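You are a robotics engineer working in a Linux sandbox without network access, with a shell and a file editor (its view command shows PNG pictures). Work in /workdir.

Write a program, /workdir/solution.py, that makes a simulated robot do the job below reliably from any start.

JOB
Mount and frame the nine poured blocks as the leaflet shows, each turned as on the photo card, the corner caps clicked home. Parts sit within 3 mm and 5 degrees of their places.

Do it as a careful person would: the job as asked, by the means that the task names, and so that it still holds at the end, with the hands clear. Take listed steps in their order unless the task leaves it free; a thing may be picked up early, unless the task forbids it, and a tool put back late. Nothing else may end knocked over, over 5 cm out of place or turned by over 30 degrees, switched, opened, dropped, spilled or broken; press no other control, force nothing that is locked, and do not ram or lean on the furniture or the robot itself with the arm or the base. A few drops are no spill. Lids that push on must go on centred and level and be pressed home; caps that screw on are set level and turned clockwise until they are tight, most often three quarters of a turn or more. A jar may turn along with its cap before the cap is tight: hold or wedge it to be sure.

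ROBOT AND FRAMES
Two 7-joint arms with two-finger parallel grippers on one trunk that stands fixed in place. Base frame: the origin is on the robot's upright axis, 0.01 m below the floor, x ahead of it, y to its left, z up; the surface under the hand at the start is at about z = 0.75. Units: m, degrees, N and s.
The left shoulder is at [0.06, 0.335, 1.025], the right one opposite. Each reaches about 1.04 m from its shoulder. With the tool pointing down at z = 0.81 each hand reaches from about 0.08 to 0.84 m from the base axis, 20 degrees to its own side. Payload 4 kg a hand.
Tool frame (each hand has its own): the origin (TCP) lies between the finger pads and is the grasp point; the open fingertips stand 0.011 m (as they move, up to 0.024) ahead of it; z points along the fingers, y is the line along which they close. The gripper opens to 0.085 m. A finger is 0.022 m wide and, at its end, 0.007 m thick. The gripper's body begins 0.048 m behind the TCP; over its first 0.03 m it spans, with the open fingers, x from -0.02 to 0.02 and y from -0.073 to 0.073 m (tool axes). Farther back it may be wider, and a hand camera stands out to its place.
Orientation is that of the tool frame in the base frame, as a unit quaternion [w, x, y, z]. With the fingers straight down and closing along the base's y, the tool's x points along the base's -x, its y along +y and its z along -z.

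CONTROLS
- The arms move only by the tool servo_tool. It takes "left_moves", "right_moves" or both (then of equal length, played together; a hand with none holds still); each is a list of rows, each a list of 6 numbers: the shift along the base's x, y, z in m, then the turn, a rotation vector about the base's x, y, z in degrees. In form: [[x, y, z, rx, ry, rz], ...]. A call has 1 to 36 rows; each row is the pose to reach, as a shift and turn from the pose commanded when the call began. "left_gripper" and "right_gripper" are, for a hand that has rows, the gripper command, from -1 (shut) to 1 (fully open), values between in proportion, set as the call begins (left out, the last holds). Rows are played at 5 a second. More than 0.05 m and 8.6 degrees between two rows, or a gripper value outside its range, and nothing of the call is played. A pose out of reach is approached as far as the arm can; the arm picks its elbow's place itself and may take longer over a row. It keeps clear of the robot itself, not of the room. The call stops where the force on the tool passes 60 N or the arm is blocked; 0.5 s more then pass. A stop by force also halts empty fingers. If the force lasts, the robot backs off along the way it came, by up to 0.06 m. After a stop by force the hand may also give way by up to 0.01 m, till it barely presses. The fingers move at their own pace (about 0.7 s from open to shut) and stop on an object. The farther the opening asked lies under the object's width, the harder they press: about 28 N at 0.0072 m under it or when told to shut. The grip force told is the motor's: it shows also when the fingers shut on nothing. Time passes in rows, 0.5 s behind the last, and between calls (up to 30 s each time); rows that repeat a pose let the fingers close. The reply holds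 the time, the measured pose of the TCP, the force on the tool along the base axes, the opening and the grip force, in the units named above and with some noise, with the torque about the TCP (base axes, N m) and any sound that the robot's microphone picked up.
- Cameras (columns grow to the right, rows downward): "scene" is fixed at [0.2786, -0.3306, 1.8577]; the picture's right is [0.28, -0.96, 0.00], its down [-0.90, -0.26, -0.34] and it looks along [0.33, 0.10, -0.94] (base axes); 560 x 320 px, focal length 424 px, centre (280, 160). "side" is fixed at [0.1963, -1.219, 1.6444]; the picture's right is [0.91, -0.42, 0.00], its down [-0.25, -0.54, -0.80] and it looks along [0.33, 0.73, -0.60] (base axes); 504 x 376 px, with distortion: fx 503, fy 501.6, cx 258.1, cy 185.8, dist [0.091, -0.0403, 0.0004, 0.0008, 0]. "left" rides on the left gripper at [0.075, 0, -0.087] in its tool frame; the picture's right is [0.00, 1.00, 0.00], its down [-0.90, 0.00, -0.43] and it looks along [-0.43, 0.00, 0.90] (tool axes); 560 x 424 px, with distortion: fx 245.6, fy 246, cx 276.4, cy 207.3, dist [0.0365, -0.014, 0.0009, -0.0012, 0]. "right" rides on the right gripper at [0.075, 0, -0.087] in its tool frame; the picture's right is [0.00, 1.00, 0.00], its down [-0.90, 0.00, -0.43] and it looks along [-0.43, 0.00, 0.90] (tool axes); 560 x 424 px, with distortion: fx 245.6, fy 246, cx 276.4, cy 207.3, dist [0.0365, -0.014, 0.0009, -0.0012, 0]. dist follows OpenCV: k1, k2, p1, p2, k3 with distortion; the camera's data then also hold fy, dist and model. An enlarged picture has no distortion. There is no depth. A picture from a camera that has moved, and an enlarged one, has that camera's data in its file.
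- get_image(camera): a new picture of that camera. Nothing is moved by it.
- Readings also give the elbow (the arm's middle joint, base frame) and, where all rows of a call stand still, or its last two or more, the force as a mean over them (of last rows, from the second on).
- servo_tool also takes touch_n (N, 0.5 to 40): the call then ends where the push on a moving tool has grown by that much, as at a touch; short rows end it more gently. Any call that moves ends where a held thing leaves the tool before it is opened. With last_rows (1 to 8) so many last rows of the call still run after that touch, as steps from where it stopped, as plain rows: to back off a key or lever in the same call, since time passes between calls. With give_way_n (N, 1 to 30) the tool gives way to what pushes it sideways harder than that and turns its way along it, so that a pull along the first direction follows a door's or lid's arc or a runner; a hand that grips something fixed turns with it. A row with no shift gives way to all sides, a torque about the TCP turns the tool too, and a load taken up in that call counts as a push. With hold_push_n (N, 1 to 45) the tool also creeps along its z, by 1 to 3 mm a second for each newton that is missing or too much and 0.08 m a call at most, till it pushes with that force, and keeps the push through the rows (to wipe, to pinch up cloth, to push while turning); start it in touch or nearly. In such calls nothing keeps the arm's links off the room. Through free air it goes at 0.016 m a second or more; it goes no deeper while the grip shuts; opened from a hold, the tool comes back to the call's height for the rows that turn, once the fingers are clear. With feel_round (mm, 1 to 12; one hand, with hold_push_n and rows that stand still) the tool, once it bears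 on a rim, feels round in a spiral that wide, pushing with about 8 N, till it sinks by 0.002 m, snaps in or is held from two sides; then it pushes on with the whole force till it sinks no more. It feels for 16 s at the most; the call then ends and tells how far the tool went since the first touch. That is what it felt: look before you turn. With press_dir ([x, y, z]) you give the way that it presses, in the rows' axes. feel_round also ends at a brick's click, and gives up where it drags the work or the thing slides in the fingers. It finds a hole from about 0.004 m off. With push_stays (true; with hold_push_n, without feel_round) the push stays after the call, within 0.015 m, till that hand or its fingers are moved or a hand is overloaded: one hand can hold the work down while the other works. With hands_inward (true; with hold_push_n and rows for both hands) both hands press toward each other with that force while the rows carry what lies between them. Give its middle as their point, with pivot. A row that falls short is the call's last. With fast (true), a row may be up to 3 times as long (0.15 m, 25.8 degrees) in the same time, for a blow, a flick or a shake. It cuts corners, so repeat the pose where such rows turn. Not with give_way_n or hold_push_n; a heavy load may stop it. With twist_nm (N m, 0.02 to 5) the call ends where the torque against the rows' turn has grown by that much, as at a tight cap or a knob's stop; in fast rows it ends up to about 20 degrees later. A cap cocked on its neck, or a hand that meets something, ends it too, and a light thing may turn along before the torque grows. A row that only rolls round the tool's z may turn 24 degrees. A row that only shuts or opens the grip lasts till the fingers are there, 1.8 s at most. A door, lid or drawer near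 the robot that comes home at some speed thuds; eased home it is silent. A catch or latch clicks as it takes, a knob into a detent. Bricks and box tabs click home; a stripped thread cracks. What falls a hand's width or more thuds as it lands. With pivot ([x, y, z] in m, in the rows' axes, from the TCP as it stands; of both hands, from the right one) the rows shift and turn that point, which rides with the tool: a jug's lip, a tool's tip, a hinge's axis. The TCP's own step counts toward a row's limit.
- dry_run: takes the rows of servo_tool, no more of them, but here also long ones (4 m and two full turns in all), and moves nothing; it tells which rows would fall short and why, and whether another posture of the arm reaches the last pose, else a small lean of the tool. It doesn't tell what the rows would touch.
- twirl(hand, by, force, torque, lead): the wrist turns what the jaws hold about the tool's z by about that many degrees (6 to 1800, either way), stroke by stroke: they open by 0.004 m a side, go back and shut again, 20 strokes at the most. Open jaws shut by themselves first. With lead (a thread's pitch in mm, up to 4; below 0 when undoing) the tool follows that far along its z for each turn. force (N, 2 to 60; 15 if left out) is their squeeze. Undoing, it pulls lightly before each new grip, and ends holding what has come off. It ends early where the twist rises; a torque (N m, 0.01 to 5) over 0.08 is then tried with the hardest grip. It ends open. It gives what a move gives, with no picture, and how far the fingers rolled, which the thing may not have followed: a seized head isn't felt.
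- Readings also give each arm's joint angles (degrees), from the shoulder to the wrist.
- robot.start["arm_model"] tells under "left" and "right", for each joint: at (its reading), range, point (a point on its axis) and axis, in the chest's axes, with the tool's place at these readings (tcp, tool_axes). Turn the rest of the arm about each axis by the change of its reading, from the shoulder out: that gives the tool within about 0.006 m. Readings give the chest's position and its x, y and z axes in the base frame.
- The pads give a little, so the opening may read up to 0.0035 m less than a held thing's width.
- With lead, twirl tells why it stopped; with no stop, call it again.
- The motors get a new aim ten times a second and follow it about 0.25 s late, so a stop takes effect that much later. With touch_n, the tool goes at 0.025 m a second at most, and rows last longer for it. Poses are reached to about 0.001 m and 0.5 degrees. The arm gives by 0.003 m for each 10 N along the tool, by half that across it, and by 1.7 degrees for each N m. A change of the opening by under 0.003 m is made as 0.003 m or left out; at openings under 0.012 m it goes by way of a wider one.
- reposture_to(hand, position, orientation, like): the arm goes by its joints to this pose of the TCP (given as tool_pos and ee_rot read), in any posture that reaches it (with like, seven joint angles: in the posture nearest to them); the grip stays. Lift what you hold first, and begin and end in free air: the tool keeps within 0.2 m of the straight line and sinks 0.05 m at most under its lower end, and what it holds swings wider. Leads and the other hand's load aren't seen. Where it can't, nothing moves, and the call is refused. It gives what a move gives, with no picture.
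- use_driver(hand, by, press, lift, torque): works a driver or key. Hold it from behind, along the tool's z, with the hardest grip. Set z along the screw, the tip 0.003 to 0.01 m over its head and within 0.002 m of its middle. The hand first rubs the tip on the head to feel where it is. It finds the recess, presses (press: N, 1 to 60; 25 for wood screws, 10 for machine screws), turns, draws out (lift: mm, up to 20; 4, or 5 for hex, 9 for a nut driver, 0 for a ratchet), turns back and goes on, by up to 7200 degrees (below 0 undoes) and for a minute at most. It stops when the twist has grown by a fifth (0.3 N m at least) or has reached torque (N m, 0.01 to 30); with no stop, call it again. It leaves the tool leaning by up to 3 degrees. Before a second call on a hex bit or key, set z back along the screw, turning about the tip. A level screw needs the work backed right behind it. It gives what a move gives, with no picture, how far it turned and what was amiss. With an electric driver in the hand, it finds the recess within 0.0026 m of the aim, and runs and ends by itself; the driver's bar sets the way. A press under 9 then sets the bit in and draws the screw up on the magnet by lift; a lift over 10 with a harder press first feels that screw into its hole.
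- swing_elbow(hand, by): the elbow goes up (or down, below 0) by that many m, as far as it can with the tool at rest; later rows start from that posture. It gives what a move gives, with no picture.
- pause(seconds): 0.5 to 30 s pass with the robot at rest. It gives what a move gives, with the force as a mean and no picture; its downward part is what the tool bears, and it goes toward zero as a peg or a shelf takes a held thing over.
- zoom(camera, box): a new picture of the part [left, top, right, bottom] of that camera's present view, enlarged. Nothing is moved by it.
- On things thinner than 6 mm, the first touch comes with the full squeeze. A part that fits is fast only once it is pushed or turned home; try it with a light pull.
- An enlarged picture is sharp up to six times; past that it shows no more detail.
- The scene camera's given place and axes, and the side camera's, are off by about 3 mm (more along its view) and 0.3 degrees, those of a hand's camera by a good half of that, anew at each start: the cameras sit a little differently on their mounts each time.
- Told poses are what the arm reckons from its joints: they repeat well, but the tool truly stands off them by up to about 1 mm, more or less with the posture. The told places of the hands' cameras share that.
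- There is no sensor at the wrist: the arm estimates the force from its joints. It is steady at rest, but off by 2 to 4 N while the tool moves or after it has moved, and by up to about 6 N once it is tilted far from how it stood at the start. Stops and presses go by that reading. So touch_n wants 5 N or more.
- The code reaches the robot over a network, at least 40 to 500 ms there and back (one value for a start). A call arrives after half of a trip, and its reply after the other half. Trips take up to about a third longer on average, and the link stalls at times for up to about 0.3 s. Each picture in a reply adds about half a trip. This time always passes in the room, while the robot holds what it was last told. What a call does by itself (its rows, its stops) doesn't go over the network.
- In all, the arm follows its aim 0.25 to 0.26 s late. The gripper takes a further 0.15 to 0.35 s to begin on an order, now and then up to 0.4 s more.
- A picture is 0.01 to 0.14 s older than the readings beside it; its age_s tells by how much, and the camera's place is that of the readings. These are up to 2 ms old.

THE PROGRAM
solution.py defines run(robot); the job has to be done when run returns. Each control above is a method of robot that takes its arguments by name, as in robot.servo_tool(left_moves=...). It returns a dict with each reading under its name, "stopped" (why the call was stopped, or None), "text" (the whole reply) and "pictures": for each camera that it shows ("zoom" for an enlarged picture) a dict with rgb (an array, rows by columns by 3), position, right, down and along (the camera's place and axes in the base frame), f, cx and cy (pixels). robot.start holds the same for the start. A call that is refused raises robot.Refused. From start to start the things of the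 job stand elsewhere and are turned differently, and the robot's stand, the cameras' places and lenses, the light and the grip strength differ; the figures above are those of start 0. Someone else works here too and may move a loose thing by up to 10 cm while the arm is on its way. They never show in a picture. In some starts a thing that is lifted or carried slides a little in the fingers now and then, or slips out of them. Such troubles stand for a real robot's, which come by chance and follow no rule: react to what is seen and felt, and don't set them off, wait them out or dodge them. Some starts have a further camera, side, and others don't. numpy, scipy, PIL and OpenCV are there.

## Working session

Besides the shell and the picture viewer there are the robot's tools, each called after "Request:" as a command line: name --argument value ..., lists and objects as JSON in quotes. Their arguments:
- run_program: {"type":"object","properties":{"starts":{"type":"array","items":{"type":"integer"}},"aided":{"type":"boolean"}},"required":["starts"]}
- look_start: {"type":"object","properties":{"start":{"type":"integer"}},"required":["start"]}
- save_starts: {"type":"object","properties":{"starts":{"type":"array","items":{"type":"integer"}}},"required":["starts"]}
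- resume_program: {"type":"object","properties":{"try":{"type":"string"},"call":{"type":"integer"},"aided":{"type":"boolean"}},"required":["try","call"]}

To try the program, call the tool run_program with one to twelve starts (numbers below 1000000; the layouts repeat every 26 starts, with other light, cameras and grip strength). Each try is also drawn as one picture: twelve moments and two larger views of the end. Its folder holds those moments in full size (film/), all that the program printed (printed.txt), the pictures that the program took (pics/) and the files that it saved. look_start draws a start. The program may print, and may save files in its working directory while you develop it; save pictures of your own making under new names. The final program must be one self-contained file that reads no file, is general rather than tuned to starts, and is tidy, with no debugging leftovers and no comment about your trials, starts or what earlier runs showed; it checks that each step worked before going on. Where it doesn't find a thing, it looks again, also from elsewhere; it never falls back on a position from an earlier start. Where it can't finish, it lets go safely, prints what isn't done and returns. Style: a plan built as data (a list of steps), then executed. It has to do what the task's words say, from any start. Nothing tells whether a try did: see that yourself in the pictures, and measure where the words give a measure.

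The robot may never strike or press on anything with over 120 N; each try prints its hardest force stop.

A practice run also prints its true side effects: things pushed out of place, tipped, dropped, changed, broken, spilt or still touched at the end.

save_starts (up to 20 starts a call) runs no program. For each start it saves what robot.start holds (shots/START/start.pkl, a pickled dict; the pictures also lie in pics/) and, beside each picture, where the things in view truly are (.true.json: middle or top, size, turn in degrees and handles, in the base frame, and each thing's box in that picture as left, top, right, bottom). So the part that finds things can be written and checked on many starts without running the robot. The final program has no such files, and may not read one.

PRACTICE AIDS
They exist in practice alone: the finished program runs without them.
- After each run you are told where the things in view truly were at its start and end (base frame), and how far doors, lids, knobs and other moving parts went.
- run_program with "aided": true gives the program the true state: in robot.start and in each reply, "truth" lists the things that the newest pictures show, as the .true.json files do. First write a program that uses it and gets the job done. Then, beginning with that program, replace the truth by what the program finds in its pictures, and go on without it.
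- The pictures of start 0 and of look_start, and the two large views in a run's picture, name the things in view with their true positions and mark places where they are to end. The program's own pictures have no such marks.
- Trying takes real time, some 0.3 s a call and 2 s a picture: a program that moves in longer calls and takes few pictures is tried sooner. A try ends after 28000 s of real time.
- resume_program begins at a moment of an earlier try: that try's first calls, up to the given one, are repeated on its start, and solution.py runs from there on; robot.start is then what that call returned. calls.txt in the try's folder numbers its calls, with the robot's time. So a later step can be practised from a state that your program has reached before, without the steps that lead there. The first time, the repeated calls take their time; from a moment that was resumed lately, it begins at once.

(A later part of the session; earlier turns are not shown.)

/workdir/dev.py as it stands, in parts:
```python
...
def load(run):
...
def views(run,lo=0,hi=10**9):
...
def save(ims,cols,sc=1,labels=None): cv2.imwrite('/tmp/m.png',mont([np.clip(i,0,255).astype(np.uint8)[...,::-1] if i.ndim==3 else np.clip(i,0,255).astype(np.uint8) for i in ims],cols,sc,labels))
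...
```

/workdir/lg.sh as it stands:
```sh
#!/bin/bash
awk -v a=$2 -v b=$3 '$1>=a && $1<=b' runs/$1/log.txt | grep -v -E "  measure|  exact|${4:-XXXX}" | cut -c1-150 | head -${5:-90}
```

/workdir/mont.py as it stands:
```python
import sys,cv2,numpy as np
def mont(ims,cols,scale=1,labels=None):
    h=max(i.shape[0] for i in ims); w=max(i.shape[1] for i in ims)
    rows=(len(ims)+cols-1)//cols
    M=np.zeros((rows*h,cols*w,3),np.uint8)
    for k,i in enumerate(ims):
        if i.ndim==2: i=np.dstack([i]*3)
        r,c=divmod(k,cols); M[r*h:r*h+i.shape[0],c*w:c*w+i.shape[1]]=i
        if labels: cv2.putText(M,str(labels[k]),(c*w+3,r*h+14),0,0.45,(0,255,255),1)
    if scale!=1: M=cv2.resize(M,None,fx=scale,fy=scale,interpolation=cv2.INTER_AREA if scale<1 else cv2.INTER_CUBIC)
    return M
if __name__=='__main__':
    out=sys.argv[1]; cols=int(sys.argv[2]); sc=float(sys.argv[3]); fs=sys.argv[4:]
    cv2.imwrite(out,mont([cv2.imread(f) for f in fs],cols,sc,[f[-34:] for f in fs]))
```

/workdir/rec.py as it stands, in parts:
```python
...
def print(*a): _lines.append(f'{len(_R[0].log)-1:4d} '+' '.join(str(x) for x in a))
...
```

Request:
run_program --starts '[232,234,236,237,238,239,240,241]' --aided true

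```text
start 232: the program ran to its end; ended at 1872 s after 898 calls; force stops 0; side effects: none; picture: runs/030_start232/film.png
truly, at the start (base frame, m): backing board middle [0.615, -0.108, 0.754], turned -96.0 degrees; purple poured block middle [0.375, -0.192, 0.745], turned -16.0 degrees; pink poured block middle [0.33, -0.383, 0.745], turned -172.0 degrees; red poured block middle [0.498, -0.338, 0.745], turned -100.0 degrees; blue poured block middle [0.682, -0.415, 0.745], turned -24.0 degrees; white poured block middle [0.586, -0.419, 0.745], turned 18.0 degrees; orange poured block middle [0.682, -0.317, 0.745], turned -149.0 degrees; teal poured block middle [0.475, -0.423, 0.745], turned 18.0 degrees; green poured block middle [0.685, -0.55, 0.745], turned -97.0 degrees; yellow poured block middle [0.598, -0.56, 0.745], turned 163.0 degrees; long frame rail middle [0.58, 0.069, 0.743], turned -1.0 degrees; short frame rail middle [0.5, 0.146, 0.743], turned -6.0 degrees; long frame rail middle [0.606, 0.29, 0.743], turned 10.0 degrees; short frame rail middle [0.557, 0.202, 0.743], turned 2.0 degrees; corner cap middle [0.706, 0.16, 0.742], turned 7.0 degrees; corner cap middle [0.409, -0.037, 0.742], turned -36.0 degrees
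truly, at the end (base frame, m): backing board middle [0.615, -0.108, 0.754], turned -96.0 degrees; purple poured block middle [0.672, -0.051, 0.756], turned -95.0 degrees; pink poured block middle [0.666, -0.112, 0.756], turned -96.0 degrees; red poured block middle [0.66, -0.175, 0.756], turned -95.0 degrees; blue poured block middle [0.61, -0.045, 0.756], turned -96.0 degrees; white poured block middle [0.604, -0.106, 0.756], turned -96.0 degrees; orange poured block middle [0.598, -0.168, 0.756], turned -95.0 degrees; teal poured block middle [0.548, -0.038, 0.756], turned -96.0 degrees; green poured block middle [0.543, -0.1, 0.756], turned -96.0 degrees; yellow poured block middle [0.536, -0.162, 0.756], turned -96.0 degrees; long frame rail middle [0.615, 0.001, 0.758], turned -6.0 degrees; short frame rail middle [0.722, -0.118, 0.758], turned 84.0 degrees; long frame rail middle [0.593, -0.214, 0.758], turned 174.0 degrees; short frame rail middle [0.486, -0.094, 0.758], turned -96.0 degrees; corner cap middle [0.497, 0.013, 0.771], turned -20.0 degrees; corner cap middle [0.732, -0.011, 0.771], turned 52.0 degrees
 top right cap: it slipped out of the fingers
 679 bottom left cap: it slipped out of the fingers
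 726 bottom right cap: it slipped out of the fingers
 731 bottom right cap: it lies another way round
 743 bottom right cap: it slipped out of the fingers
 748 bottom right cap: it lies another way round
 760 bottom right cap: it slipped out of the fingers
 765 bottom right cap: it lies another way round
 780 bottom right cap: it lies another way round
 793 bottom right cap: it slipped out of the fingers
 798 bottom right cap: it lies another way round
 816 bottom right cap: it lies another way round
 828 bottom right cap: it slipped out of the fingers
 835 bottom right cap: it lies another way round
 847 bottom right cap: it slipped out of the fingers
 854 bottom right cap: it lies another way round
 866 bottom right cap: it slipped out of the fingers
 898 The picture is mounted and framed.

start 234: the program ran to its end; ended at 2191 s after 903 calls; force stops 0; side effects: none; picture: runs/030_start234/film.png
truly, at the start (base frame, m): backing board middle [0.519, -0.177, 0.763], turned 86.0 degrees; purple poured block middle [0.61, -0.53, 0.754], turned -1.0 degrees; pink poured block middle [0.773, -0.561, 0.754], turned 131.0 degrees; red poured block middle [0.476, -0.534, 0.754], turned 49.0 degrees; blue poured block middle [0.795, -0.428, 0.754], turned -161.0 degrees; white poured block middle [0.692, -0.442, 0.754], turned 78.0 degrees; orange poured block middle [0.737, -0.143, 0.754], turned -115.0 degrees; teal poured block middle [0.567, -0.446, 0.754], turned -105.0 degrees; green poured block middle [0.783, -0.241, 0.754], turned 161.0 degrees; yellow poured block middle [0.434, -0.349, 0.754], turned -166.0 degrees; long frame rail middle [0.64, 0.013, 0.752], turned 176.0 degrees; short frame rail middle [0.673, 0.052,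 0.752], turned -1.0 degrees; long frame rail middle [0.698, 0.101, 0.752], turned -8.0 degrees; short frame rail middle [0.801, 0.169, 0.752], turned 3.0 degrees; corner cap middle [0.568, 0.303, 0.751], turned 42.0 degrees; corner cap middle [0.767, 0.293, 0.751], turned 167.0 degrees
truly, at the end (base frame, m): backing board middle [0.519, -0.177, 0.763], turned 86.0 degrees; purple poured block middle [0.466, -0.236, 0.765], turned 87.0 degrees; pink poured block middle [0.468, -0.173, 0.765], turned 87.0 degrees; red poured block middle [0.472, -0.112, 0.765], turned 86.0 degrees; blue poured block middle [0.527, -0.239, 0.765], turned 87.0 degrees; white poured block middle [0.531, -0.177, 0.765], turned 87.0 degrees; orange poured block middle [0.534, -0.115, 0.765], turned 86.0 degrees; teal poured block middle [0.589, -0.244, 0.765], turned 87.0 degrees; green poured block middle [0.593, -0.181, 0.765], turned 86.0 degrees; yellow poured block middle [0.597, -0.12, 0.765], turned 86.0 degrees; long frame rail middle [0.524, -0.286, 0.767], turned 177.0 degrees; short frame rail middle [0.412, -0.171, 0.767], turned -94.0 degrees; long frame rail middle [0.537, -0.07, 0.767], turned -3.0 degrees; short frame rail middle [0.649, -0.185, 0.767], turned 86.0 degrees; corner cap middle [0.655, -0.077, 0.78], turned -51.0 degrees; corner cap middle [0.642, -0.293, 0.78], turned -171.0 degrees
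 145 top middle block: it slipped out of the fingers
 185 top right block: it slipped out of the fingers
 213 top right block: it slipped out of the fingers
 251 middle left block: it slipped out of the fingers
 272 middle left block: it slipped out of the fingers
 300 middle left block: it slipped out of the fingers
 338 middle middle block: it slipped out of the fingers
 359 middle middle block: it slipped out of the fingers
 385 middle middle block: it slipped out of the fingers
 441 bottom left block: it slipped out of the fingers
 548 right rail: it slipped out of the fingers
 594 top rail: it slipped out of the fingers
 599 top rail: it can't be taken
 666 bottom rail: it slipped out of the fingers
 689 bottom rail: it slipped out of the fingers
 740 top left cap: it slipped out of the fingers
 789 top right cap: it slipped out of the fingers
 903 The picture is mounted and framed.

start 236: the program ran to its end; ended at 1290 s after 464 calls; force stops 0; side effects: none; picture: runs/030_start236/film.png
truly, at the start (base frame, m): backing board middle [0.679, -0.014, 0.754], turned -87.0 degrees; purple poured block middle [0.687, -0.359, 0.745], turned -179.0 degrees; pink poured block middle [0.839, -0.405, 0.745], turned 22.0 degrees; red poured block middle [0.61, -0.367, 0.745], turned -73.0 degrees; blue poured block middle [0.77, -0.215, 0.745], turned -171.0 degrees; white poured block middle [0.674, -0.189, 0.745], turned 28.0 degrees; orange poured block middle [0.666, -0.474, 0.745], turned -80.0 degrees; teal poured block middle [0.761, -0.38, 0.745], turned 39.0 degrees; green poured block middle [0.458, -0.323, 0.745], turned 68.0 degrees; yellow poured block middle [0.481, -0.166, 0.745], turned 88.0 degrees; long frame rail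 middle [0.624, 0.149, 0.743], turned 6.0 degrees; short frame rail middle [0.659, 0.193, 0.743], turned 5.0 degrees; long frame rail middle [0.786, 0.289, 0.743], turned -167.0 degrees; short frame rail middle [0.79, 0.463, 0.743], turned -163.0 degrees; corner cap middle [0.596, 0.399, 0.742], turned 40.0 degrees; corner cap middle [0.803, 0.21, 0.742], turned 97.0 degrees
truly, at the end (base frame, m): backing board middle [0.655, -0.016, 0.754], turned -87.0 degrees; purple poured block middle [0.703, 0.048, 0.756], turned -87.0 degrees; pink poured block middle [0.706, -0.013, 0.756], turned -87.0 degrees; red poured block middle [0.71, -0.076, 0.756], turned -87.0 degrees; blue poured block middle [0.64, 0.045, 0.756], turned -87.0 degrees; white poured block middle [0.644, -0.017, 0.756], turned -87.0 degrees; orange poured block middle [0.648, -0.079, 0.756], turned -87.0 degrees; teal poured block middle [0.578, 0.042, 0.756], turned -86.0 degrees; green poured block middle [0.582, -0.021, 0.756], turned -87.0 degrees; yellow poured block middle [0.523, -0.153, 0.759], turned 136.0 degrees; long frame rail middle [0.624, 0.149, 0.743], turned 6.0 degrees; short frame rail middle [0.659, 0.193, 0.743], turned 5.0 degrees; long frame rail middle [0.786, 0.289, 0.743], turned -167.0 degrees; short frame rail middle [0.79, 0.463, 0.743], turned -163.0 degrees; corner cap middle [0.596, 0.399, 0.742], turned 40.0 degrees; corner cap middle [0.803, 0.21, 0.742], turned 97.0 degrees
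 107 top left block: it slipped out of the fingers
 159 top middle block: it slipped out of the fingers
 202 top right block: it slipped out of the fingers
 292 bottom left block: it slipped out of the fingers
 353 bottom right block: it slipped out of the fingers
 369 bottom right block: it slipped out of the fingers
 402 bottom right block: it isn't where it was
 464 GAVE UP: here

start 237: the program ran to its end; ended at 1525 s after 539 calls; force stops 0; side effects: none; picture: runs/030_start237/film.png
truly, at the start (base frame, m): backing board middle [0.632, -0.131, 0.75], turned -92.0 degrees; purple poured block middle [0.672, -0.43, 0.741], turned 111.0 degrees; pink poured block middle [0.639, -0.564, 0.741], turned -82.0 degrees; red poured block middle [0.381, -0.247, 0.741], turned -57.0 degrees; blue poured block middle [0.716, -0.521, 0.741], turned 8.0 degrees; white poured block middle [0.555, -0.542, 0.741], turned -4.0 degrees; orange poured block middle [0.616, -0.325, 0.741], turned -170.0 degrees; teal poured block middle [0.485, -0.491, 0.741], turned -61.0 degrees; green poured block middle [0.695, -0.338, 0.741], turned 21.0 degrees; yellow poured block middle [0.49, -0.368, 0.741], turned -75.0 degrees; long frame rail middle [0.669, 0.035, 0.739], turned -12.0 degrees; short frame rail middle [0.532, 0.297, 0.739], turned 11.0 degrees; long frame rail middle [0.688, 0.116, 0.739], turned 180.0 degrees; short frame rail middle [0.609, 0.204, 0.739], turned -6.0 degrees; corner cap middle [0.407, 0.048, 0.738], turned -99.0 degrees; corner cap middle [0.401, -0.089, 0.738], turned 126.0 degrees
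truly, at the end (base frame, m): backing board middle [0.633, -0.131, 0.75], turned -92.0 degrees; purple poured block middle [0.686, -0.071, 0.752], turned -92.0 degrees; pink poured block middle [0.684, -0.133, 0.752], turned -92.0 degrees; red poured block middle [0.681, -0.195, 0.752], turned -92.0 degrees; blue poured block middle [0.623, -0.068, 0.752], turned -92.0 degrees; white poured block middle [0.622, -0.131, 0.752], turned -92.0 degrees; orange poured block middle [0.619, -0.192, 0.752], turned -92.0 degrees; teal poured block middle [0.562, -0.066, 0.752], turned -92.0 degrees; green poured block middle [0.56, -0.128, 0.752], turned -92.0 degrees; yellow poured block middle [0.557, -0.191, 0.752], turned -92.0 degrees; long frame rail middle [0.625, -0.023, 0.754], turned -2.0 degrees; short frame rail middle [0.74, -0.135, 0.754], turned 88.0 degrees; long frame rail middle [0.617, -0.239, 0.754], turned -2.0 degrees; short frame rail middle [0.784, -0.143, 0.739], turned 89.0 degrees; corner cap middle [0.407, 0.048, 0.738], turned -99.0 degrees; corner cap middle [0.401, -0.089, 0.738], turned 126.0 degrees
  90 top left block: it slipped out of the fingers
 222 bottom middle block: it isn't where it was
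 236 bottom middle block: it slipped out of the fingers
 350 top rail: it slipped out of the fingers
 408 top rail: it slipped out of the fingers
 411 top rail: it can't be taken
 413 top rail: it can't be taken
 421 top rail: it can't be taken
 429 top rail: it can't be taken
 450 top rail: it slipped out of the fingers
 539 GAVE UP: here

start 238: the program ran to its end; ended at 2126 s after 918 calls; force stops 0; side effects: none; picture: runs/030_start238/film.png
truly, at the start (base frame, m): backing board middle [0.638, -0.033, 0.761], turned -86.0 degrees; purple poured block middle [0.607, -0.49, 0.752], turned 178.0 degrees; pink poured block middle [0.727, -0.39, 0.752], turned -4.0 degrees; red poured block middle [0.433, -0.235, 0.752], turned 69.0 degrees; blue poured block middle [0.703, -0.2, 0.752], turned -119.0 degrees; white poured block middle [0.565, -0.356, 0.752], turned 85.0 degrees; orange poured block middle [0.599, -0.224, 0.752], turned -98.0 degrees; teal poured block middle [0.685, -0.298, 0.752], turned 57.0 degrees; green poured block middle [0.654, -0.415, 0.752], turned 100.0 degrees; yellow poured block middle [0.526, -0.226, 0.752], turned -82.0 degrees; long frame rail middle [0.409, -0.031, 0.75], turned -90.0 degrees; short frame rail middle [0.613, 0.2, 0.75], turned -10.0 degrees; long frame rail middle [0.76, 0.447, 0.75], turned -89.0 degrees; short frame rail middle [0.595, 0.287, 0.75], turned 16.0 degrees; corner cap middle [0.507, 0.367, 0.749], turned 83.0 degrees; corner cap middle [0.542, 0.132, 0.749], turned 18.0 degrees
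truly, at the end (base frame, m): backing board middle [0.638, -0.034, 0.761], turned -86.0 degrees; purple poured block middle [0.684, 0.033, 0.763], turned -86.0 degrees; pink poured block middle [0.689, -0.03, 0.763], turned -86.0 degrees; red poured block middle [0.692, -0.092, 0.763], turned -86.0 degrees; blue poured block middle [0.622, 0.028, 0.763], turned -86.0 degrees; white poured block middle [0.626, -0.034, 0.763], turned -86.0 degrees; orange poured block middle [0.631, -0.095, 0.763], turned -86.0 degrees; teal poured block middle [0.56, 0.023, 0.763], turned -86.0 degrees; green poured block middle [0.565, -0.038, 0.763], turned -86.0 degrees; yellow poured block middle [0.569, -0.1, 0.763], turned -86.0 degrees; long frame rail middle [0.618, 0.073, 0.765], turned 4.0 degrees; short frame rail middle [0.744, -0.026, 0.765], turned 94.0 degrees; long frame rail middle [0.634, -0.142, 0.765], turned -176.0 degrees; short frame rail middle [0.508, -0.043, 0.765], turned -86.0 degrees; corner cap middle [0.501, 0.065, 0.778], turned 62.0 degrees; corner cap middle [0.736, 0.082, 0.778], turned 56.0 degrees
  90 top left block: it slipped out of the fingers
 116 top left block: it slipped out of the fingers
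 144 top left block: it slipped out of the fingers
 236 middle left block: it slipped out of the fingers
 353 bottom right block: it slipped out of the fingers
 383 left rail: it isn't where it was
 467 top rail: it slipped out of the fingers
 494 top rail: it slipped out of the fingers
 522 top rail: it slipped out of the fingers
 553 top rail: it slipped out of the fingers
 611 bottom rail: it slipped out of the fingers
 627 bottom rail: it slipped out of the fingers
 664 bottom rail: it slipped out of the fingers
 731 bottom rail: it slipped out of the fingers
 862 bottom left cap: it slipped out of the fingers
 918 The picture is mounted and framed.

start 239: the program ran to its end; ended at 2532 s after 1136 calls; force stops 0; side effects: none; picture: runs/030_start239/film.png
truly, at the start (base frame, m): backing board middle [0.558, 0.013, 0.763], turned 87.0 degrees; purple poured block middle [0.602, -0.176, 0.754], turned -129.0 degrees; pink poured block middle [0.619, -0.274, 0.754], turned -116.0 degrees; red poured block middle [0.759, -0.106, 0.754], turned 76.0 degrees; blue poured block middle [0.73, -0.285, 0.754], turned 31.0 degrees; white poured block middle [0.443, -0.29, 0.754], turned -117.0 degrees; orange poured block middle [0.471, -0.376, 0.754], turned -72.0 degrees; teal poured block middle [0.618, -0.408, 0.754], turned 6.0 degrees; green poured block middle [0.701, -0.198, 0.754], turned 74.0 degrees; yellow poured block middle [0.518, -0.198, 0.754], turned -63.0 degrees; long frame rail middle [0.6, 0.154, 0.752], turned -4.0 degrees; short frame rail middle [0.681, 0.201, 0.752], turned -3.0 degrees; long frame rail middle [0.788, 0.448, 0.752], turned 12.0 degrees; short frame rail middle [0.423, 0.359, 0.752], turned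 -80.0 degrees; corner cap middle [0.653, 0.251, 0.751], turned 152.0 degrees; corner cap middle [0.944, 0.358, 0.751], turned -127.0 degrees
truly, at the end (base frame, m): backing board middle [0.431, 0.063, 0.771], turned 48.0 degrees; purple poured block middle [0.338, 0.055, 0.776], turned -3.0 degrees; pink poured block middle [0.381, 0.103, 0.772], turned 44.0 degrees; red poured block middle [0.434, 0.143, 0.769], turned 49.0 degrees; blue poured block middle [0.386, 0.01, 0.79], turned 18.0 degrees; white poured block middle [0.44, 0.055, 0.774], turned 48.0 degrees; orange poured block middle [0.487, 0.12, 0.784], turned -160.0 degrees; teal poured block middle [0.526, -0.004, 0.754], turned 85.0 degrees; green poured block middle [0.494, 0.016, 0.784], turned -60.0 degrees; yellow poured block middle [0.522, 0.069, 0.783], turned -111.0 degrees; long frame rail middle [0.368, -0.025, 0.776], turned -41.0 degrees; short frame rail middle [0.351, 0.134, 0.766], turned 48.0 degrees; long frame rail middle [0.512, 0.137, 0.776], turned -42.0 degrees; short frame rail middle [0.528, -0.023, 0.786], turned 48.0 degrees; corner cap middle [0.423, 0.215, 0.78], turned 86.0 degrees; corner cap middle [0.441, -0.494, 0.753], turned -107.0 degrees
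 it slipped out of the fingers
 682 top left cap: it slipped out of the fingers
 759 bottom left cap: it slipped out of the fingers
 776 bottom left cap: it slipped out of the fingers
 791 bottom left cap: it slipped out of the fingers
 799 bottom left cap: it lies another way round
 826 bottom left cap: it slipped out of the fingers
 871 bottom left cap: it doesn't go in
 918 bottom left cap: it sits badly in the fingers
 970 bottom left cap: it slipped out of the fingers
 987 bottom left cap: it slipped out of the fingers
1064 bottom left cap: it isn't on its pin
1083 bottom left cap: it slipped out of the fingers
1090 bottom left cap: it isn't where it was
1101 bottom left cap: it isn't where it was
1120 bottom left cap: it slipped out of the fingers
1125 bottom left cap: it isn't where it was
1135 bottom left cap: it isn't where it was
1136 Not done: bottom left cap; bottom right cap

start 240: the program ran to its end; ended at 1841 s after 861 calls; force stops 0; side effects: none; picture: runs/030_start240/film.png
truly, at the start (base frame, m): backing board middle [0.603, 0.035, 0.754], turned -86.0 degrees; purple poured block middle [0.55, -0.386, 0.745], turned 18.0 degrees; pink poured block middle [0.656, -0.29, 0.745], turned -37.0 degrees; red poured block middle [0.485, -0.172, 0.745], turned -31.0 degrees; blue poured block middle [0.748, -0.334, 0.745], turned -156.0 degrees; white poured block middle [0.432, -0.274, 0.745], turned -134.0 degrees; orange poured block middle [0.697, -0.17, 0.745], turned -86.0 degrees; teal poured block middle [0.781, -0.217, 0.745], turned -32.0 degrees; green poured block middle [0.643, -0.435, 0.745], turned 15.0 degrees; yellow poured block middle [0.623, -0.192, 0.745], turned -26.0 degrees; long frame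 rail middle [0.634, 0.201, 0.743], turned 3.0 degrees; short frame rail middle [0.675, 0.247, 0.743], turned 3.0 degrees; long frame rail middle [0.644, 0.312, 0.743], turned 5.0 degrees; short frame rail middle [0.775, 0.395, 0.743], turned 0.0 degrees; corner cap middle [0.629, 0.483, 0.742], turned 88.0 degrees; corner cap middle [0.835, 0.328, 0.742], turned -161.0 degrees
truly, at the end (base frame, m): backing board middle [0.604, 0.035, 0.754], turned -86.0 degrees; purple poured block middle [0.65, 0.1, 0.756], turned -86.0 degrees; pink poured block middle [0.653, 0.039, 0.756], turned -86.0 degrees; red poured block middle [0.659, -0.023, 0.756], turned -86.0 degrees; blue poured block middle [0.588, 0.097, 0.756], turned -86.0 degrees; white poured block middle [0.592, 0.034, 0.756], turned -86.0 degrees; orange poured block middle [0.596, -0.027, 0.756], turned -86.0 degrees; teal poured block middle [0.526, 0.092, 0.756], turned -86.0 degrees; green poured block middle [0.53, 0.03, 0.756], turned -86.0 degrees; yellow poured block middle [0.535, -0.032, 0.756], turned -86.0 degrees; long frame rail middle [0.585, 0.142, 0.758], turned 4.0 degrees; short frame rail middle [0.71, 0.043, 0.758], turned -86.0 degrees; long frame rail middle [0.6, -0.074, 0.758], turned 4.0 degrees; short frame rail middle [0.475, 0.026, 0.758], turned 94.0 degrees; corner cap middle [0.466, 0.133, 0.772], turned 41.0 degrees; corner cap middle [0.702, 0.151, 0.772], turned 140.0 degrees
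  90 top left block: it slipped out of the fingers
 118 top middle block: it slipped out of the fingers
 219 bottom left block: it slipped out of the fingers
 324 right rail: it slipped out of the fingers
 346 right rail: it slipped out of the fingers
 362 right rail: it slipped out of the fingers
 381 right rail: it slipped out of the fingers
 403 right rail: it slipped out of the fingers
 450 right rail: it slipped out of the fingers
 516 top rail: it slipped out of the fingers
 532 top rail: it slipped out of the fingers
 583 bottom rail: it slipped out of the fingers
 594 bottom rail: the fingers met something
 605 bottom rail: the fingers met something
 689 top left cap: it slipped out of the fingers
 737 top right cap: it slipped out of the fingers
 771 top right cap: it slipped out of the fingers
 861 The picture is mounted and framed.

start 241: the program ran to its end; ended at 1610 s after 648 calls; force stops 0; side effects: none; picture: runs/030_start241/film.png
truly, at the start (base frame, m): backing board middle [0.65, -0.134, 0.753], turned -83.0 degrees; purple poured block middle [0.648, -0.438, 0.744], turned 13.0 degrees; pink poured block middle [0.761, -0.421, 0.744], turned -117.0 degrees; red poured block middle [0.695, -0.539, 0.744], turned 83.0 degrees; blue poured block middle [0.781, -0.341, 0.744], turned 176.0 degrees; white poured block middle [0.536, -0.579, 0.744], turned -19.0 degrees; orange poured block middle [0.434, -0.422, 0.744], turned -28.0 degrees; teal poured block middle [0.578, -0.417, 0.744], turned -100.0 degrees; green poured block middle [0.792, -0.498, 0.744], turned 109.0 degrees; yellow poured block middle [0.654, -0.354, 0.744], turned -138.0 degrees; long frame rail middle [0.629, 0.046, 0.742], turned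 2.0 degrees; short frame rail middle [0.597, 0.156, 0.742], turned -177.0 degrees; long frame rail middle [0.593, 0.1, 0.742], turned 7.0 degrees; short frame rail middle [0.475, 0.199, 0.742], turned -4.0 degrees; corner cap middle [0.693, 0.353, 0.741], turned -69.0 degrees; corner cap middle [0.753, 0.215, 0.741], turned 151.0 degrees
truly, at the end (base frame, m): backing board middle [0.65, -0.134, 0.753], turned -83.0 degrees; purple poured block middle [0.692, -0.067, 0.755], turned -83.0 degrees; pink poured block middle [0.7, -0.129, 0.755], turned -83.0 degrees; red poured block middle [0.708, -0.189, 0.755], turned -83.0 degrees; blue poured block middle [0.63, -0.075, 0.755], turned -83.0 degrees; white poured block middle [0.639, -0.136, 0.755], turned -83.0 degrees; orange poured block middle [0.646, -0.197, 0.755], turned -83.0 degrees; teal poured block middle [0.57, -0.082, 0.755], turned -83.0 degrees; green poured block middle [0.577, -0.143, 0.755], turned -83.0 degrees; yellow poured block middle [0.585, -0.205, 0.755], turned -83.0 degrees; long frame rail middle [0.626, -0.028, 0.757], turned 7.0 degrees; short frame rail middle [0.597, 0.156, 0.742], turned -177.0 degrees; long frame rail middle [0.657, -0.273, 0.742], turned 5.0 degrees; short frame rail middle [0.475, 0.199, 0.742], turned -4.0 degrees; corner cap middle [0.693, 0.353, 0.741], turned -69.0 degrees; corner cap middle [0.753, 0.215, 0.741], turned 151.0 degrees
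 112 top middle block: it slipped out of the fingers
 120 top middle block: the fingers didn't close on it
 143 top middle block: it slipped out of the fingers
 164 top middle block: it slipped out of the fingers
 225 middle left block: it slipped out of the fingers
 251 middle left block: it slipped out of the fingers
 277 middle left block: it slipped out of the fingers
 303 middle left block: it slipped out of the fingers
 325 middle left block: it slipped out of the fingers
 364 middle middle block: it slipped out of the fingers
 430 bottom middle block: it slipped out of the fingers
 531 right rail: it slipped out of the fingers
 545 right rail: the fingers met something
 560 right rail: the fingers met something
 571 right rail: the fingers met something
 586 right rail: the fingers met something
 648 GAVE UP: here
```

```bash
cd /workdir; ./lg.sh 030_start239 820 925 "align" 60
```

```text
 825   INJECT cap [ 0.651 -0.166  0.813] -3
 826 bottom left cap: it slipped out of the fingers
 826 bottom left cap 1878.4
 829   route 0.1 right [ 0.607 -0.159  0.771 13.555  0.001  0.001] 0.032 seat
 832    confirm 0 0.96 54 [-0.3  0.2 -0.1  0.4  0.1  1. ]
 835    grip 0.0161 20.3 [ 0.   0.4 -0.  -0.9  4.  -1. ]
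 839    board True 0.76 299 [-0.2 -0.1  0.4  0.   0.   1.7]
 840    held 1.0 28 [-0.4 -0.3 -0.1  0.1 -0.1 -0. ]
 846    board False 0.42 168 [-0.5  2.1  0.2  0.   0.  17.5]
 854    board True 0.47 188 [0.9 0.9 0.3 0.  0.1 7.6]
 855    held 1.0 28 [ 0.1 -0.1  0.   0.   0.   0. ]
 857    !! {'heard': 'snap'}
 861    board True 0.68 266 [-1.  -0.6  0.3  0.   0.  -8.5]
 862    held 1.0 28 [ 0.   0.2  0.  -0.  -0.   0. ]
 865    held 0.86 25 [ 0.2  0.2  0.1 -0.  -0.1  0.1]
 866    down 0.0 13.1 [-0.7 -0.5 -0.2]
 868    down 0.0016 13.2 [-3.  -0.5  9.4]
 869    held 0.79 22 [-0.3 -0.6 -0.   0.  -0.1  0. ]
 870    down 0.0 9.1 [ 0.  -0.3 -0.4]
 871 bottom left cap: it doesn't go in
 873    held 1.0 28 [ 0.9  0.2  4.2 -0.1  2.2 -0.1]
 877 bottom left cap 1974.5
 879   route 0.0 right [ 0.675 -0.174  0.77  12.462  0.007  0.003] 0.032 seat
 881    confirm 0 0.98 55 [-0.   0.4 -0.1  0.3  0.1  0.3]
 884    grip 0.0161 16.6 [-0.3 -0.1 -0.2 -2.4  1.9 -3.3]
 888    board False 0.43 171 [-0.3  2.   0.2 -0.  -0.  20.9]
 896    board True 0.75 293 [-0.1 -0.3  0.3  0.   0.   0.1]
 897    held 1.0 29 [-0.  -0.2 -0.   0.1 -0.  -0. ]
 900    held 0.89 25 [ 0.3  0.2  0.1 -0.  -0.   0.2]
 901    down 0.0 7.7 [-1.1 -0.4  1.5]
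 903    down 0.0016 7.6 [-3.6 -2.6 11.8]
 904    held 0.93 25 [-0.3  0.   6.9  0.9 -4.8  0.3]
 905    down 0.0 14.4 [-1.  -0.4  1.5]
 909    board False 0.76 201 [-0.6 -0.1  0.1  0.  -0.  -6.5]
 917    board True 0.77 189 [-0.5  0.3  0.1  0.  -0.  -6.5]
 918    held 1.0 26 [ 0.6  0.2 -0.2  0.1  0.3 -0.6]
 918 bottom left cap: it sits badly in the fingers
 920    held 1.0 27 [ 0.5 -0.1 -0.2  0.1  0.3 -0.5]
 924 bottom left cap 2069.2
 924   route 0.0 right [  0.675  -0.175   0.77  -14.865  -0.      0.   ] 0.032 seat
```

```bash
cd /workdir && ./lg.sh 030_start236 366 464 "align|held" 22; ./lg.sh 030_start237 405 539 "align|held|board" 34; ./lg.sh 030_start241 528 648 "align|held" 30
```

```text
 368   INJECT block [ 0.51  -0.144  0.811] 0
 369 bottom right block: it slipped out of the fingers
 369 bottom right block 937.9
 378    askew []
 399   route 0.3 left [   0.52    -0.152    0.767 -133.305   -0.404   -0.593] 0.061 seat
 402    confirm 0 0.29 41 [-0.2 -0.1 -0.  -0.1 -0.  -3.4]
 402 bottom right block: it isn't where it was
 402 bottom right block 1062.8
 410    askew []
 437    askew []
 464    askew []
 464 GAVE UP: here
 407   INJECT short rail [ 0.746 -0.141  0.813] -7
 408 top rail: it slipped out of the fingers
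 408 top rail 1044.9
 411    aside inf 0.0 0.0 [0.02648251 0.         0.02876284]
 411 top rail: it can't be taken
 411 top rail 1051.1
 413    aside inf 0.0 0.0 [0.02648251 0.         0.02876284]
 413 top rail: it can't be taken
 413 top rail 1056.1
 421    askew [(0.85, 2, [0.784, -0.144, 0.0], 2)]
 421    aside inf 0.0 0.0 [0.02648251 0.         0.02876284]
 421 top rail: it can't be taken
 421 top rail 1075.4
 429    askew [(0.82, 2, [0.784, -0.144, 0.0], 2)]
 429    aside inf 0.0 0.0 [0.02648251 0.         0.02876284]
 429 top rail: it can't be taken
 429 top rail 1123.9
 437    askew []
 437   route 1.5 right [ 0.526  0.296  0.761 10.765 24.974  0.023] 0.034 seat
 440    confirm 0 0.97 99 [ 0.4 -0.3  0.2  0.  -1.5 -2.7]
 443    grip 0.018 20.3 [-0.3  0.8 -0.2  3.1 -6.   0.2]
 449   INJECT short rail [0.662 0.045 0.801] -9
 450 top rail: it slipped out of the fingers
 450 top rail 1231.4
 459    askew [(0.89, 0, [0.661, 0.053, 0.016], 10)]
 459   route 0.6 right [ 0.666  0.065  0.775 55.374  5.979 -5.436] 0.034 seat
 462    confirm 0 0.94 96 [ 0.2  0.5  0.9 -6.1  3.6  0.3]
 465    grip 0.018 20.0 [-0.2  0.1  0.   1.7 -3.9 -1.6]
 480    down 0.0 6.2 [-4.6  0.   0.6]
 482    down 0.0016 0.1 [-3.8  0.9  5.4]
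 487    sits 0.84 67 [ 0.2 -0.7 -0.1 -0.  -0.4  0.8]
 487 bottom rail 1332.6
 514    askew []
 539    askew []
 530   INJECT long rail [ 0.677 -0.257  0.815] -6
 531 right rail: it slipped out of the fingers
 531 right rail 1216.9
 540   route 2.6 right [ 0.688 -0.27   0.762  5.224  0.003 -0.011] 0.023 seat
 543    confirm 0 0.74 104 [-0.1  0.3 -0.1  0.7  1.4 -0.4]
 545 right rail: the fingers met something
 547 right rail 1248.4
 555    askew [(0.84, 0, [0.656, -0.273, 0.001], 3)]
 555   route 3.0 right [ 0.674 -0.273  0.765  4.408 14.924  3.065] 0.023 seat
 558    confirm 0 0.91 92 [  0.6  -0.1  -2.8 -56.7 -21.9  -1.8]
 560 right rail: the fingers met something
 562 right rail 1306.9
 566   route 3.1 right [ 0.688 -0.27   0.762  5.198  0.006 -0.01 ] 0.023 seat
 569    confirm 0 0.73 103 [ 0.   0.6 -0.2  0.9  1.   0.3]
 571 right rail: the fingers met something
 573 right rail 1329.6
 581    askew [(0.83, 0, [0.656, -0.273, 0.001], 1)]
 581   route 3.5 right [ 0.674 -0.272  0.765  4.856 14.95   1.34 ] 0.023 seat
 584    confirm 0 0.89 90 [  0.7   0.2  -4.7 -28.6 -37.6  -1.9]
 586 right rail: the fingers met something
 588 right rail 1389.0
 596    askew []
 623    askew []
 648    askew []
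 648 GAVE UP: here
```

```bash
cd /workdir && python3 - <<'E'
from dev import *
log=load('runs/030_start239'); last=None
for i,(n,a,o) in enumerate(log):
    if i<780 or isinstance(o,str): continue
    b=[t for t in o.get('truth') or [] if 'board' in t['name']]
    if b and o['pictures']:
        s=(np.round(b[0]['centre'],3).tolist(),b[0]['yaw'],b[0].get('tilt'))
        if s!=last: print(i,s)
        last=s
for i in list(range(841,845))+list(range(855,860)):
    n,a,o=log[i]
    if n=='servo_tool':
        h='left' if 'left_moves' in a else 'right'
        print(i,h,np.array(a[h+'_moves'][-1]).round(4),o[h+'_tool_pos'],o[h+'_wrist_force'],str(o['stopped'])[:90])
ims=[];lab=[]
for c in (839,840,846,861,865,870):
    v=views('runs/030_start239',c,c+20)[0]; ims.append(v.rgb); lab.append(str(v.call))
save(ims,3,1,lab)
E
./lg.sh 030_start239 836 866 "held" 20
```

```text
781 ([0.558, 0.013, 0.763], 87.0, 0)
908 ([0.557, 0.013, 0.763], 87.0, 0)
1080 ([0.596, -0.025, 0.772], 89.0, 5)
1086 ([0.411, 0.06, 0.763], 58.0, 0)
1117 ([0.562, -0.043, 0.775], 90.0, 6)
1118 ([0.562, -0.043, 0.775], 89.0, 6)
1123 ([0.431, 0.063, 0.771], 48.0, 5)
841 right [-0.035  0.036  0.    -0.008 -0.007  0.086] [0.6808, -0.1013, 0.8234] [-0.4, 0.0, -0.9] None
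842 right [ 0.     0.    -0.013  0.     0.     0.   ] [0.6807, -0.1015, 0.8132] [-0.7, -1.0, 1.1] stopped in row 4 (right hand): the force on the tool changed by as much as was asked; the 
843 right [-0.    -0.     0.006 -0.011 -0.006  0.009] [0.6806, -0.1013, 0.8184] [-0.6, -0.4, -1.5] None
844 right [ 0.035 -0.036  0.004 -0.011 -0.006  0.009] [0.715, -0.1374, 0.8224] [-0.3, 1.4, -0.6] None
856 right [-0.035  0.036  0.     0.011  0.03   0.436] [0.6809, -0.1014, 0.824] [-0.9, 0.5, -0.9] None
857 right [ 0.     0.    -0.013  0.     0.     0.   ] [0.6811, -0.1015, 0.813] [-0.9, 0.9, 0.0] stopped in row 4 (right hand): the force on the tool changed by as much as was asked; the 
858 right [-0.    -0.     0.006  0.003  0.057 -0.   ] [0.6807, -0.1016, 0.8184] [-1.1, 0.4, -2.3] None
859 right [ 0.035 -0.035  0.004  0.003  0.057 -0.   ] [0.715, -0.1369, 0.8225] [-1.5, 0.2, -1.2] None
 839    board True 0.76 299 [-0.2 -0.1  0.4  0.   0.   1.7]
 842       align [0.14 0.13] 0.15 stopped in row 4 (right hand): the force on the tool changed by as much as was asked; the commanded pose now lies on
 846    board False 0.42 168 [-0.5  2.1  0.2  0.   0.  17.5]
 854    board True 0.47 188 [0.9 0.9 0.3 0.  0.1 7.6]
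 857    !! {'heard': 'snap'}
 857       align [0.57 0.14] 0.57 stopped in row 4 (right hand): the force on the tool changed by as much as was asked; the commanded pose now lies on
 861    board True 0.68 266 [-1.  -0.6  0.3  0.   0.  -8.5]
 864       align [0.37 0.38] 0.39 None
 866    down 0.0 13.1 [-0.7 -0.5 -0.2]
```

View /tmp/m.png

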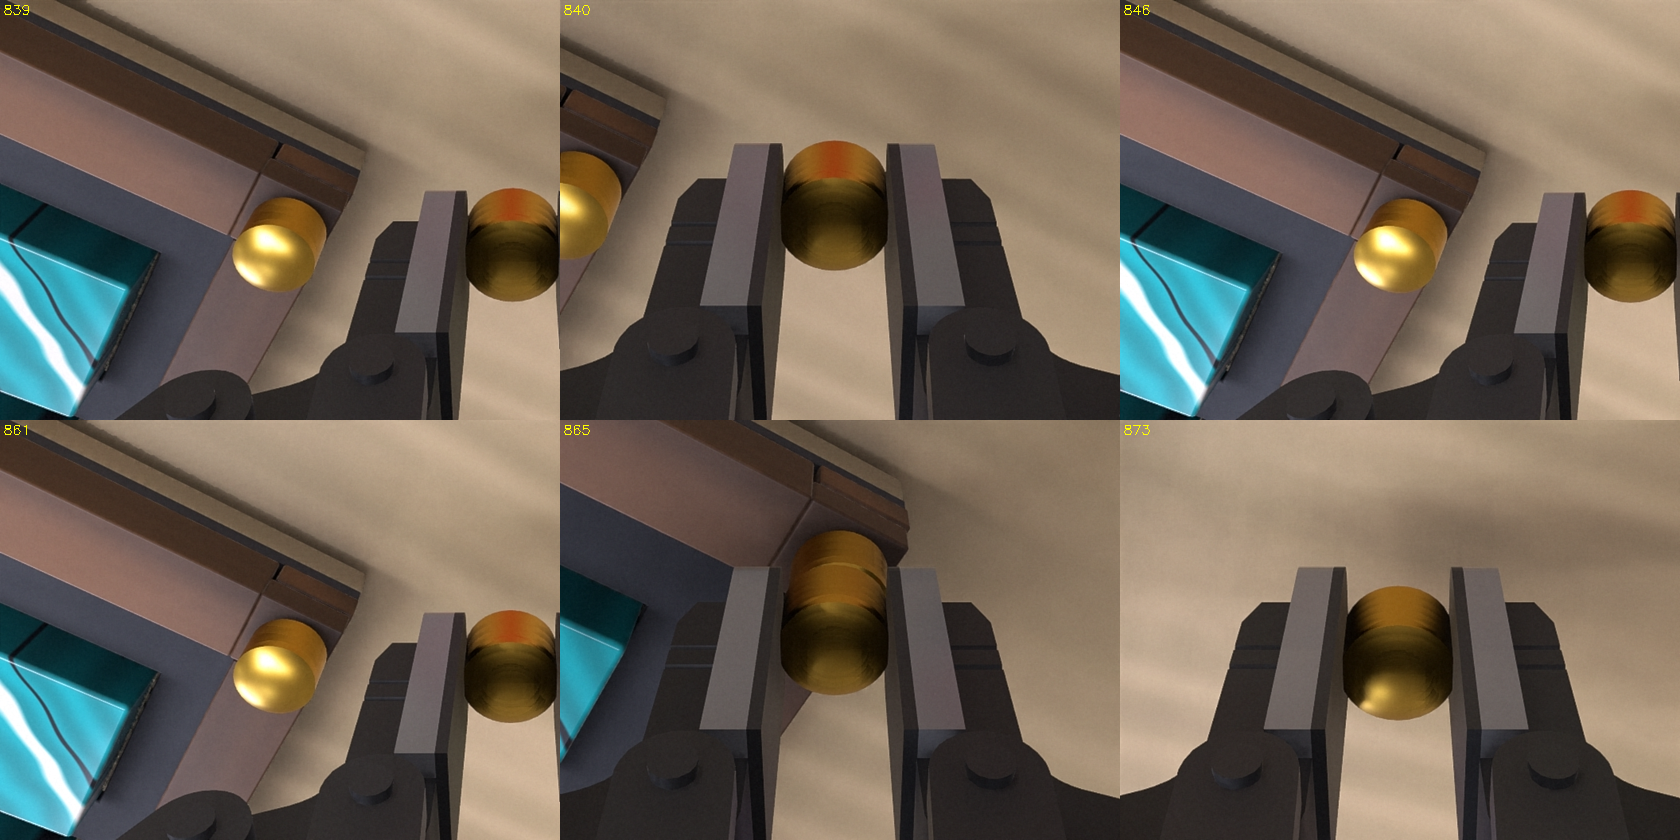

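```bash
cd /workdir && ./lg.sh 030_start239 748 826 "align|held|press" 40; ./lg.sh 030_start239 1050 1083 "align|held|press|down" 14; python3 - <<'E'
from dev import *
ims=[];lab=[]
for run,cs in (('030_start239',(761,778,793)),('030_start236',(371,373,402)),('030_start237',(410,415,417)),('030_start241',(534,542,543))):
    for c in cs:
        v=views('runs/'+run,c,c+3)[0]; ims.append(v.rgb); lab.append(f'{run[-3:]} {v.call}')
save(ims,3,1,lab)
E
```

```text
 751    board True 0.73 66 [-0.2 -0.1 -0.   0.   0.   1.8]
 758   INJECT cap [ 0.678 -0.1    0.816] 0
 759 bottom left cap: it slipped out of the fingers
 759 bottom left cap 1729.5
 764   route 2.5 left [ 0.935  0.357  0.773  4.199 34.998 -0.006] 0.032 seat
 766    confirm 0 1.0 56 [-1.4  0.   0.1 -0.  -0.1 -0.3]
 769    grip 0.0156 21.2 [-0.2  0.  -0.3  0.3  0.8 -1.5]
 775   INJECT cap [0.792 0.191 0.838] -1
 776 bottom left cap: it slipped out of the fingers
 776 bottom left cap 1764.4
 779   route 0.7 left [ 0.793  0.188  0.773 -3.881 20.008  0.009] 0.032 seat
 781    confirm 0 0.89 50 [-0.3 -0.2 -0.1 -0.1  0.2  0.3]
 784    grip 0.0161 16.8 [-0.1 -0.3 -0.4  0.5 -0.7  0.5]
 790   INJECT cap [ 0.707 -0.117  0.825] 11
 791 bottom left cap: it slipped out of the fingers
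 791 bottom left cap 1791.6
 794   route inf right [  0.698  -0.086   0.773 184.377 -19.998   0.002] 0.0 seat
 796   route inf right [  0.698  -0.086   0.773 173.971 -20.014   0.009] 0.0 seat
 796    drag [ 0.0212132 -0.0212132  0.       ] []
 799    confirm 2 0.94 30 [-0.1 -0.6  0.  -0.1  0.   0.2]
 799 bottom left cap: it lies another way round
 799 bottom left cap 1815.1
 799    aside 0.2638646514570365 2.7353000000000005 0.032 [-0.0048     -0.          0.02598008]
 801    confirm 2 0.98 55 [-0.7 -0.   0.3  0.3  0.4 -1.8]
 804    grip 0.0161 16.2 [ 0.1 -0.2  0.6  1.7  2.5  2.8]
 811    turn 2 left 45 1931 [  0.649  -0.197   0.777 100.    -32.      0.   ]
 816    confirm 2 0.88 49 [ 0.8 -0.   0.   0.7 -0.7 -0.2]
 819    grip 0.0156 16.2 [ 0.  -0.5  0.2  0.3  0.9  3.1]
 825   INJECT cap [ 0.651 -0.166  0.813] -3
 826 bottom left cap: it slipped out of the fingers
 826 bottom left cap 1878.4
1055    cap 0.5 [-0.8 -0.5]
1064    cap top 13.8 [15. -0.  0.]
1064 bottom left cap: it isn't on its pin
1064 bottom left cap 2363.5
1072    askew [(0.48, 0, [0.68, -0.103, 0.03], 0)]
1072   route 0.0 right [ 0.68  -0.103  0.8   22.172 -0.007 -0.008] 0.032 seat
1074    confirm 0 0.6 21 [ 5.8  3.3  0.1 -0.1 -0.  -1. ]
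1077    grip 0.0156 16.7 [ 0.1  0.4  0.   2.3 -1.7  0.5]
1081    board False 0.47 171 [ 0.9  4.8  0.1 -0.  -0.  36.2]
1083 bottom left cap: it slipped out of the fingers
1083 bottom left cap 2403.4
```

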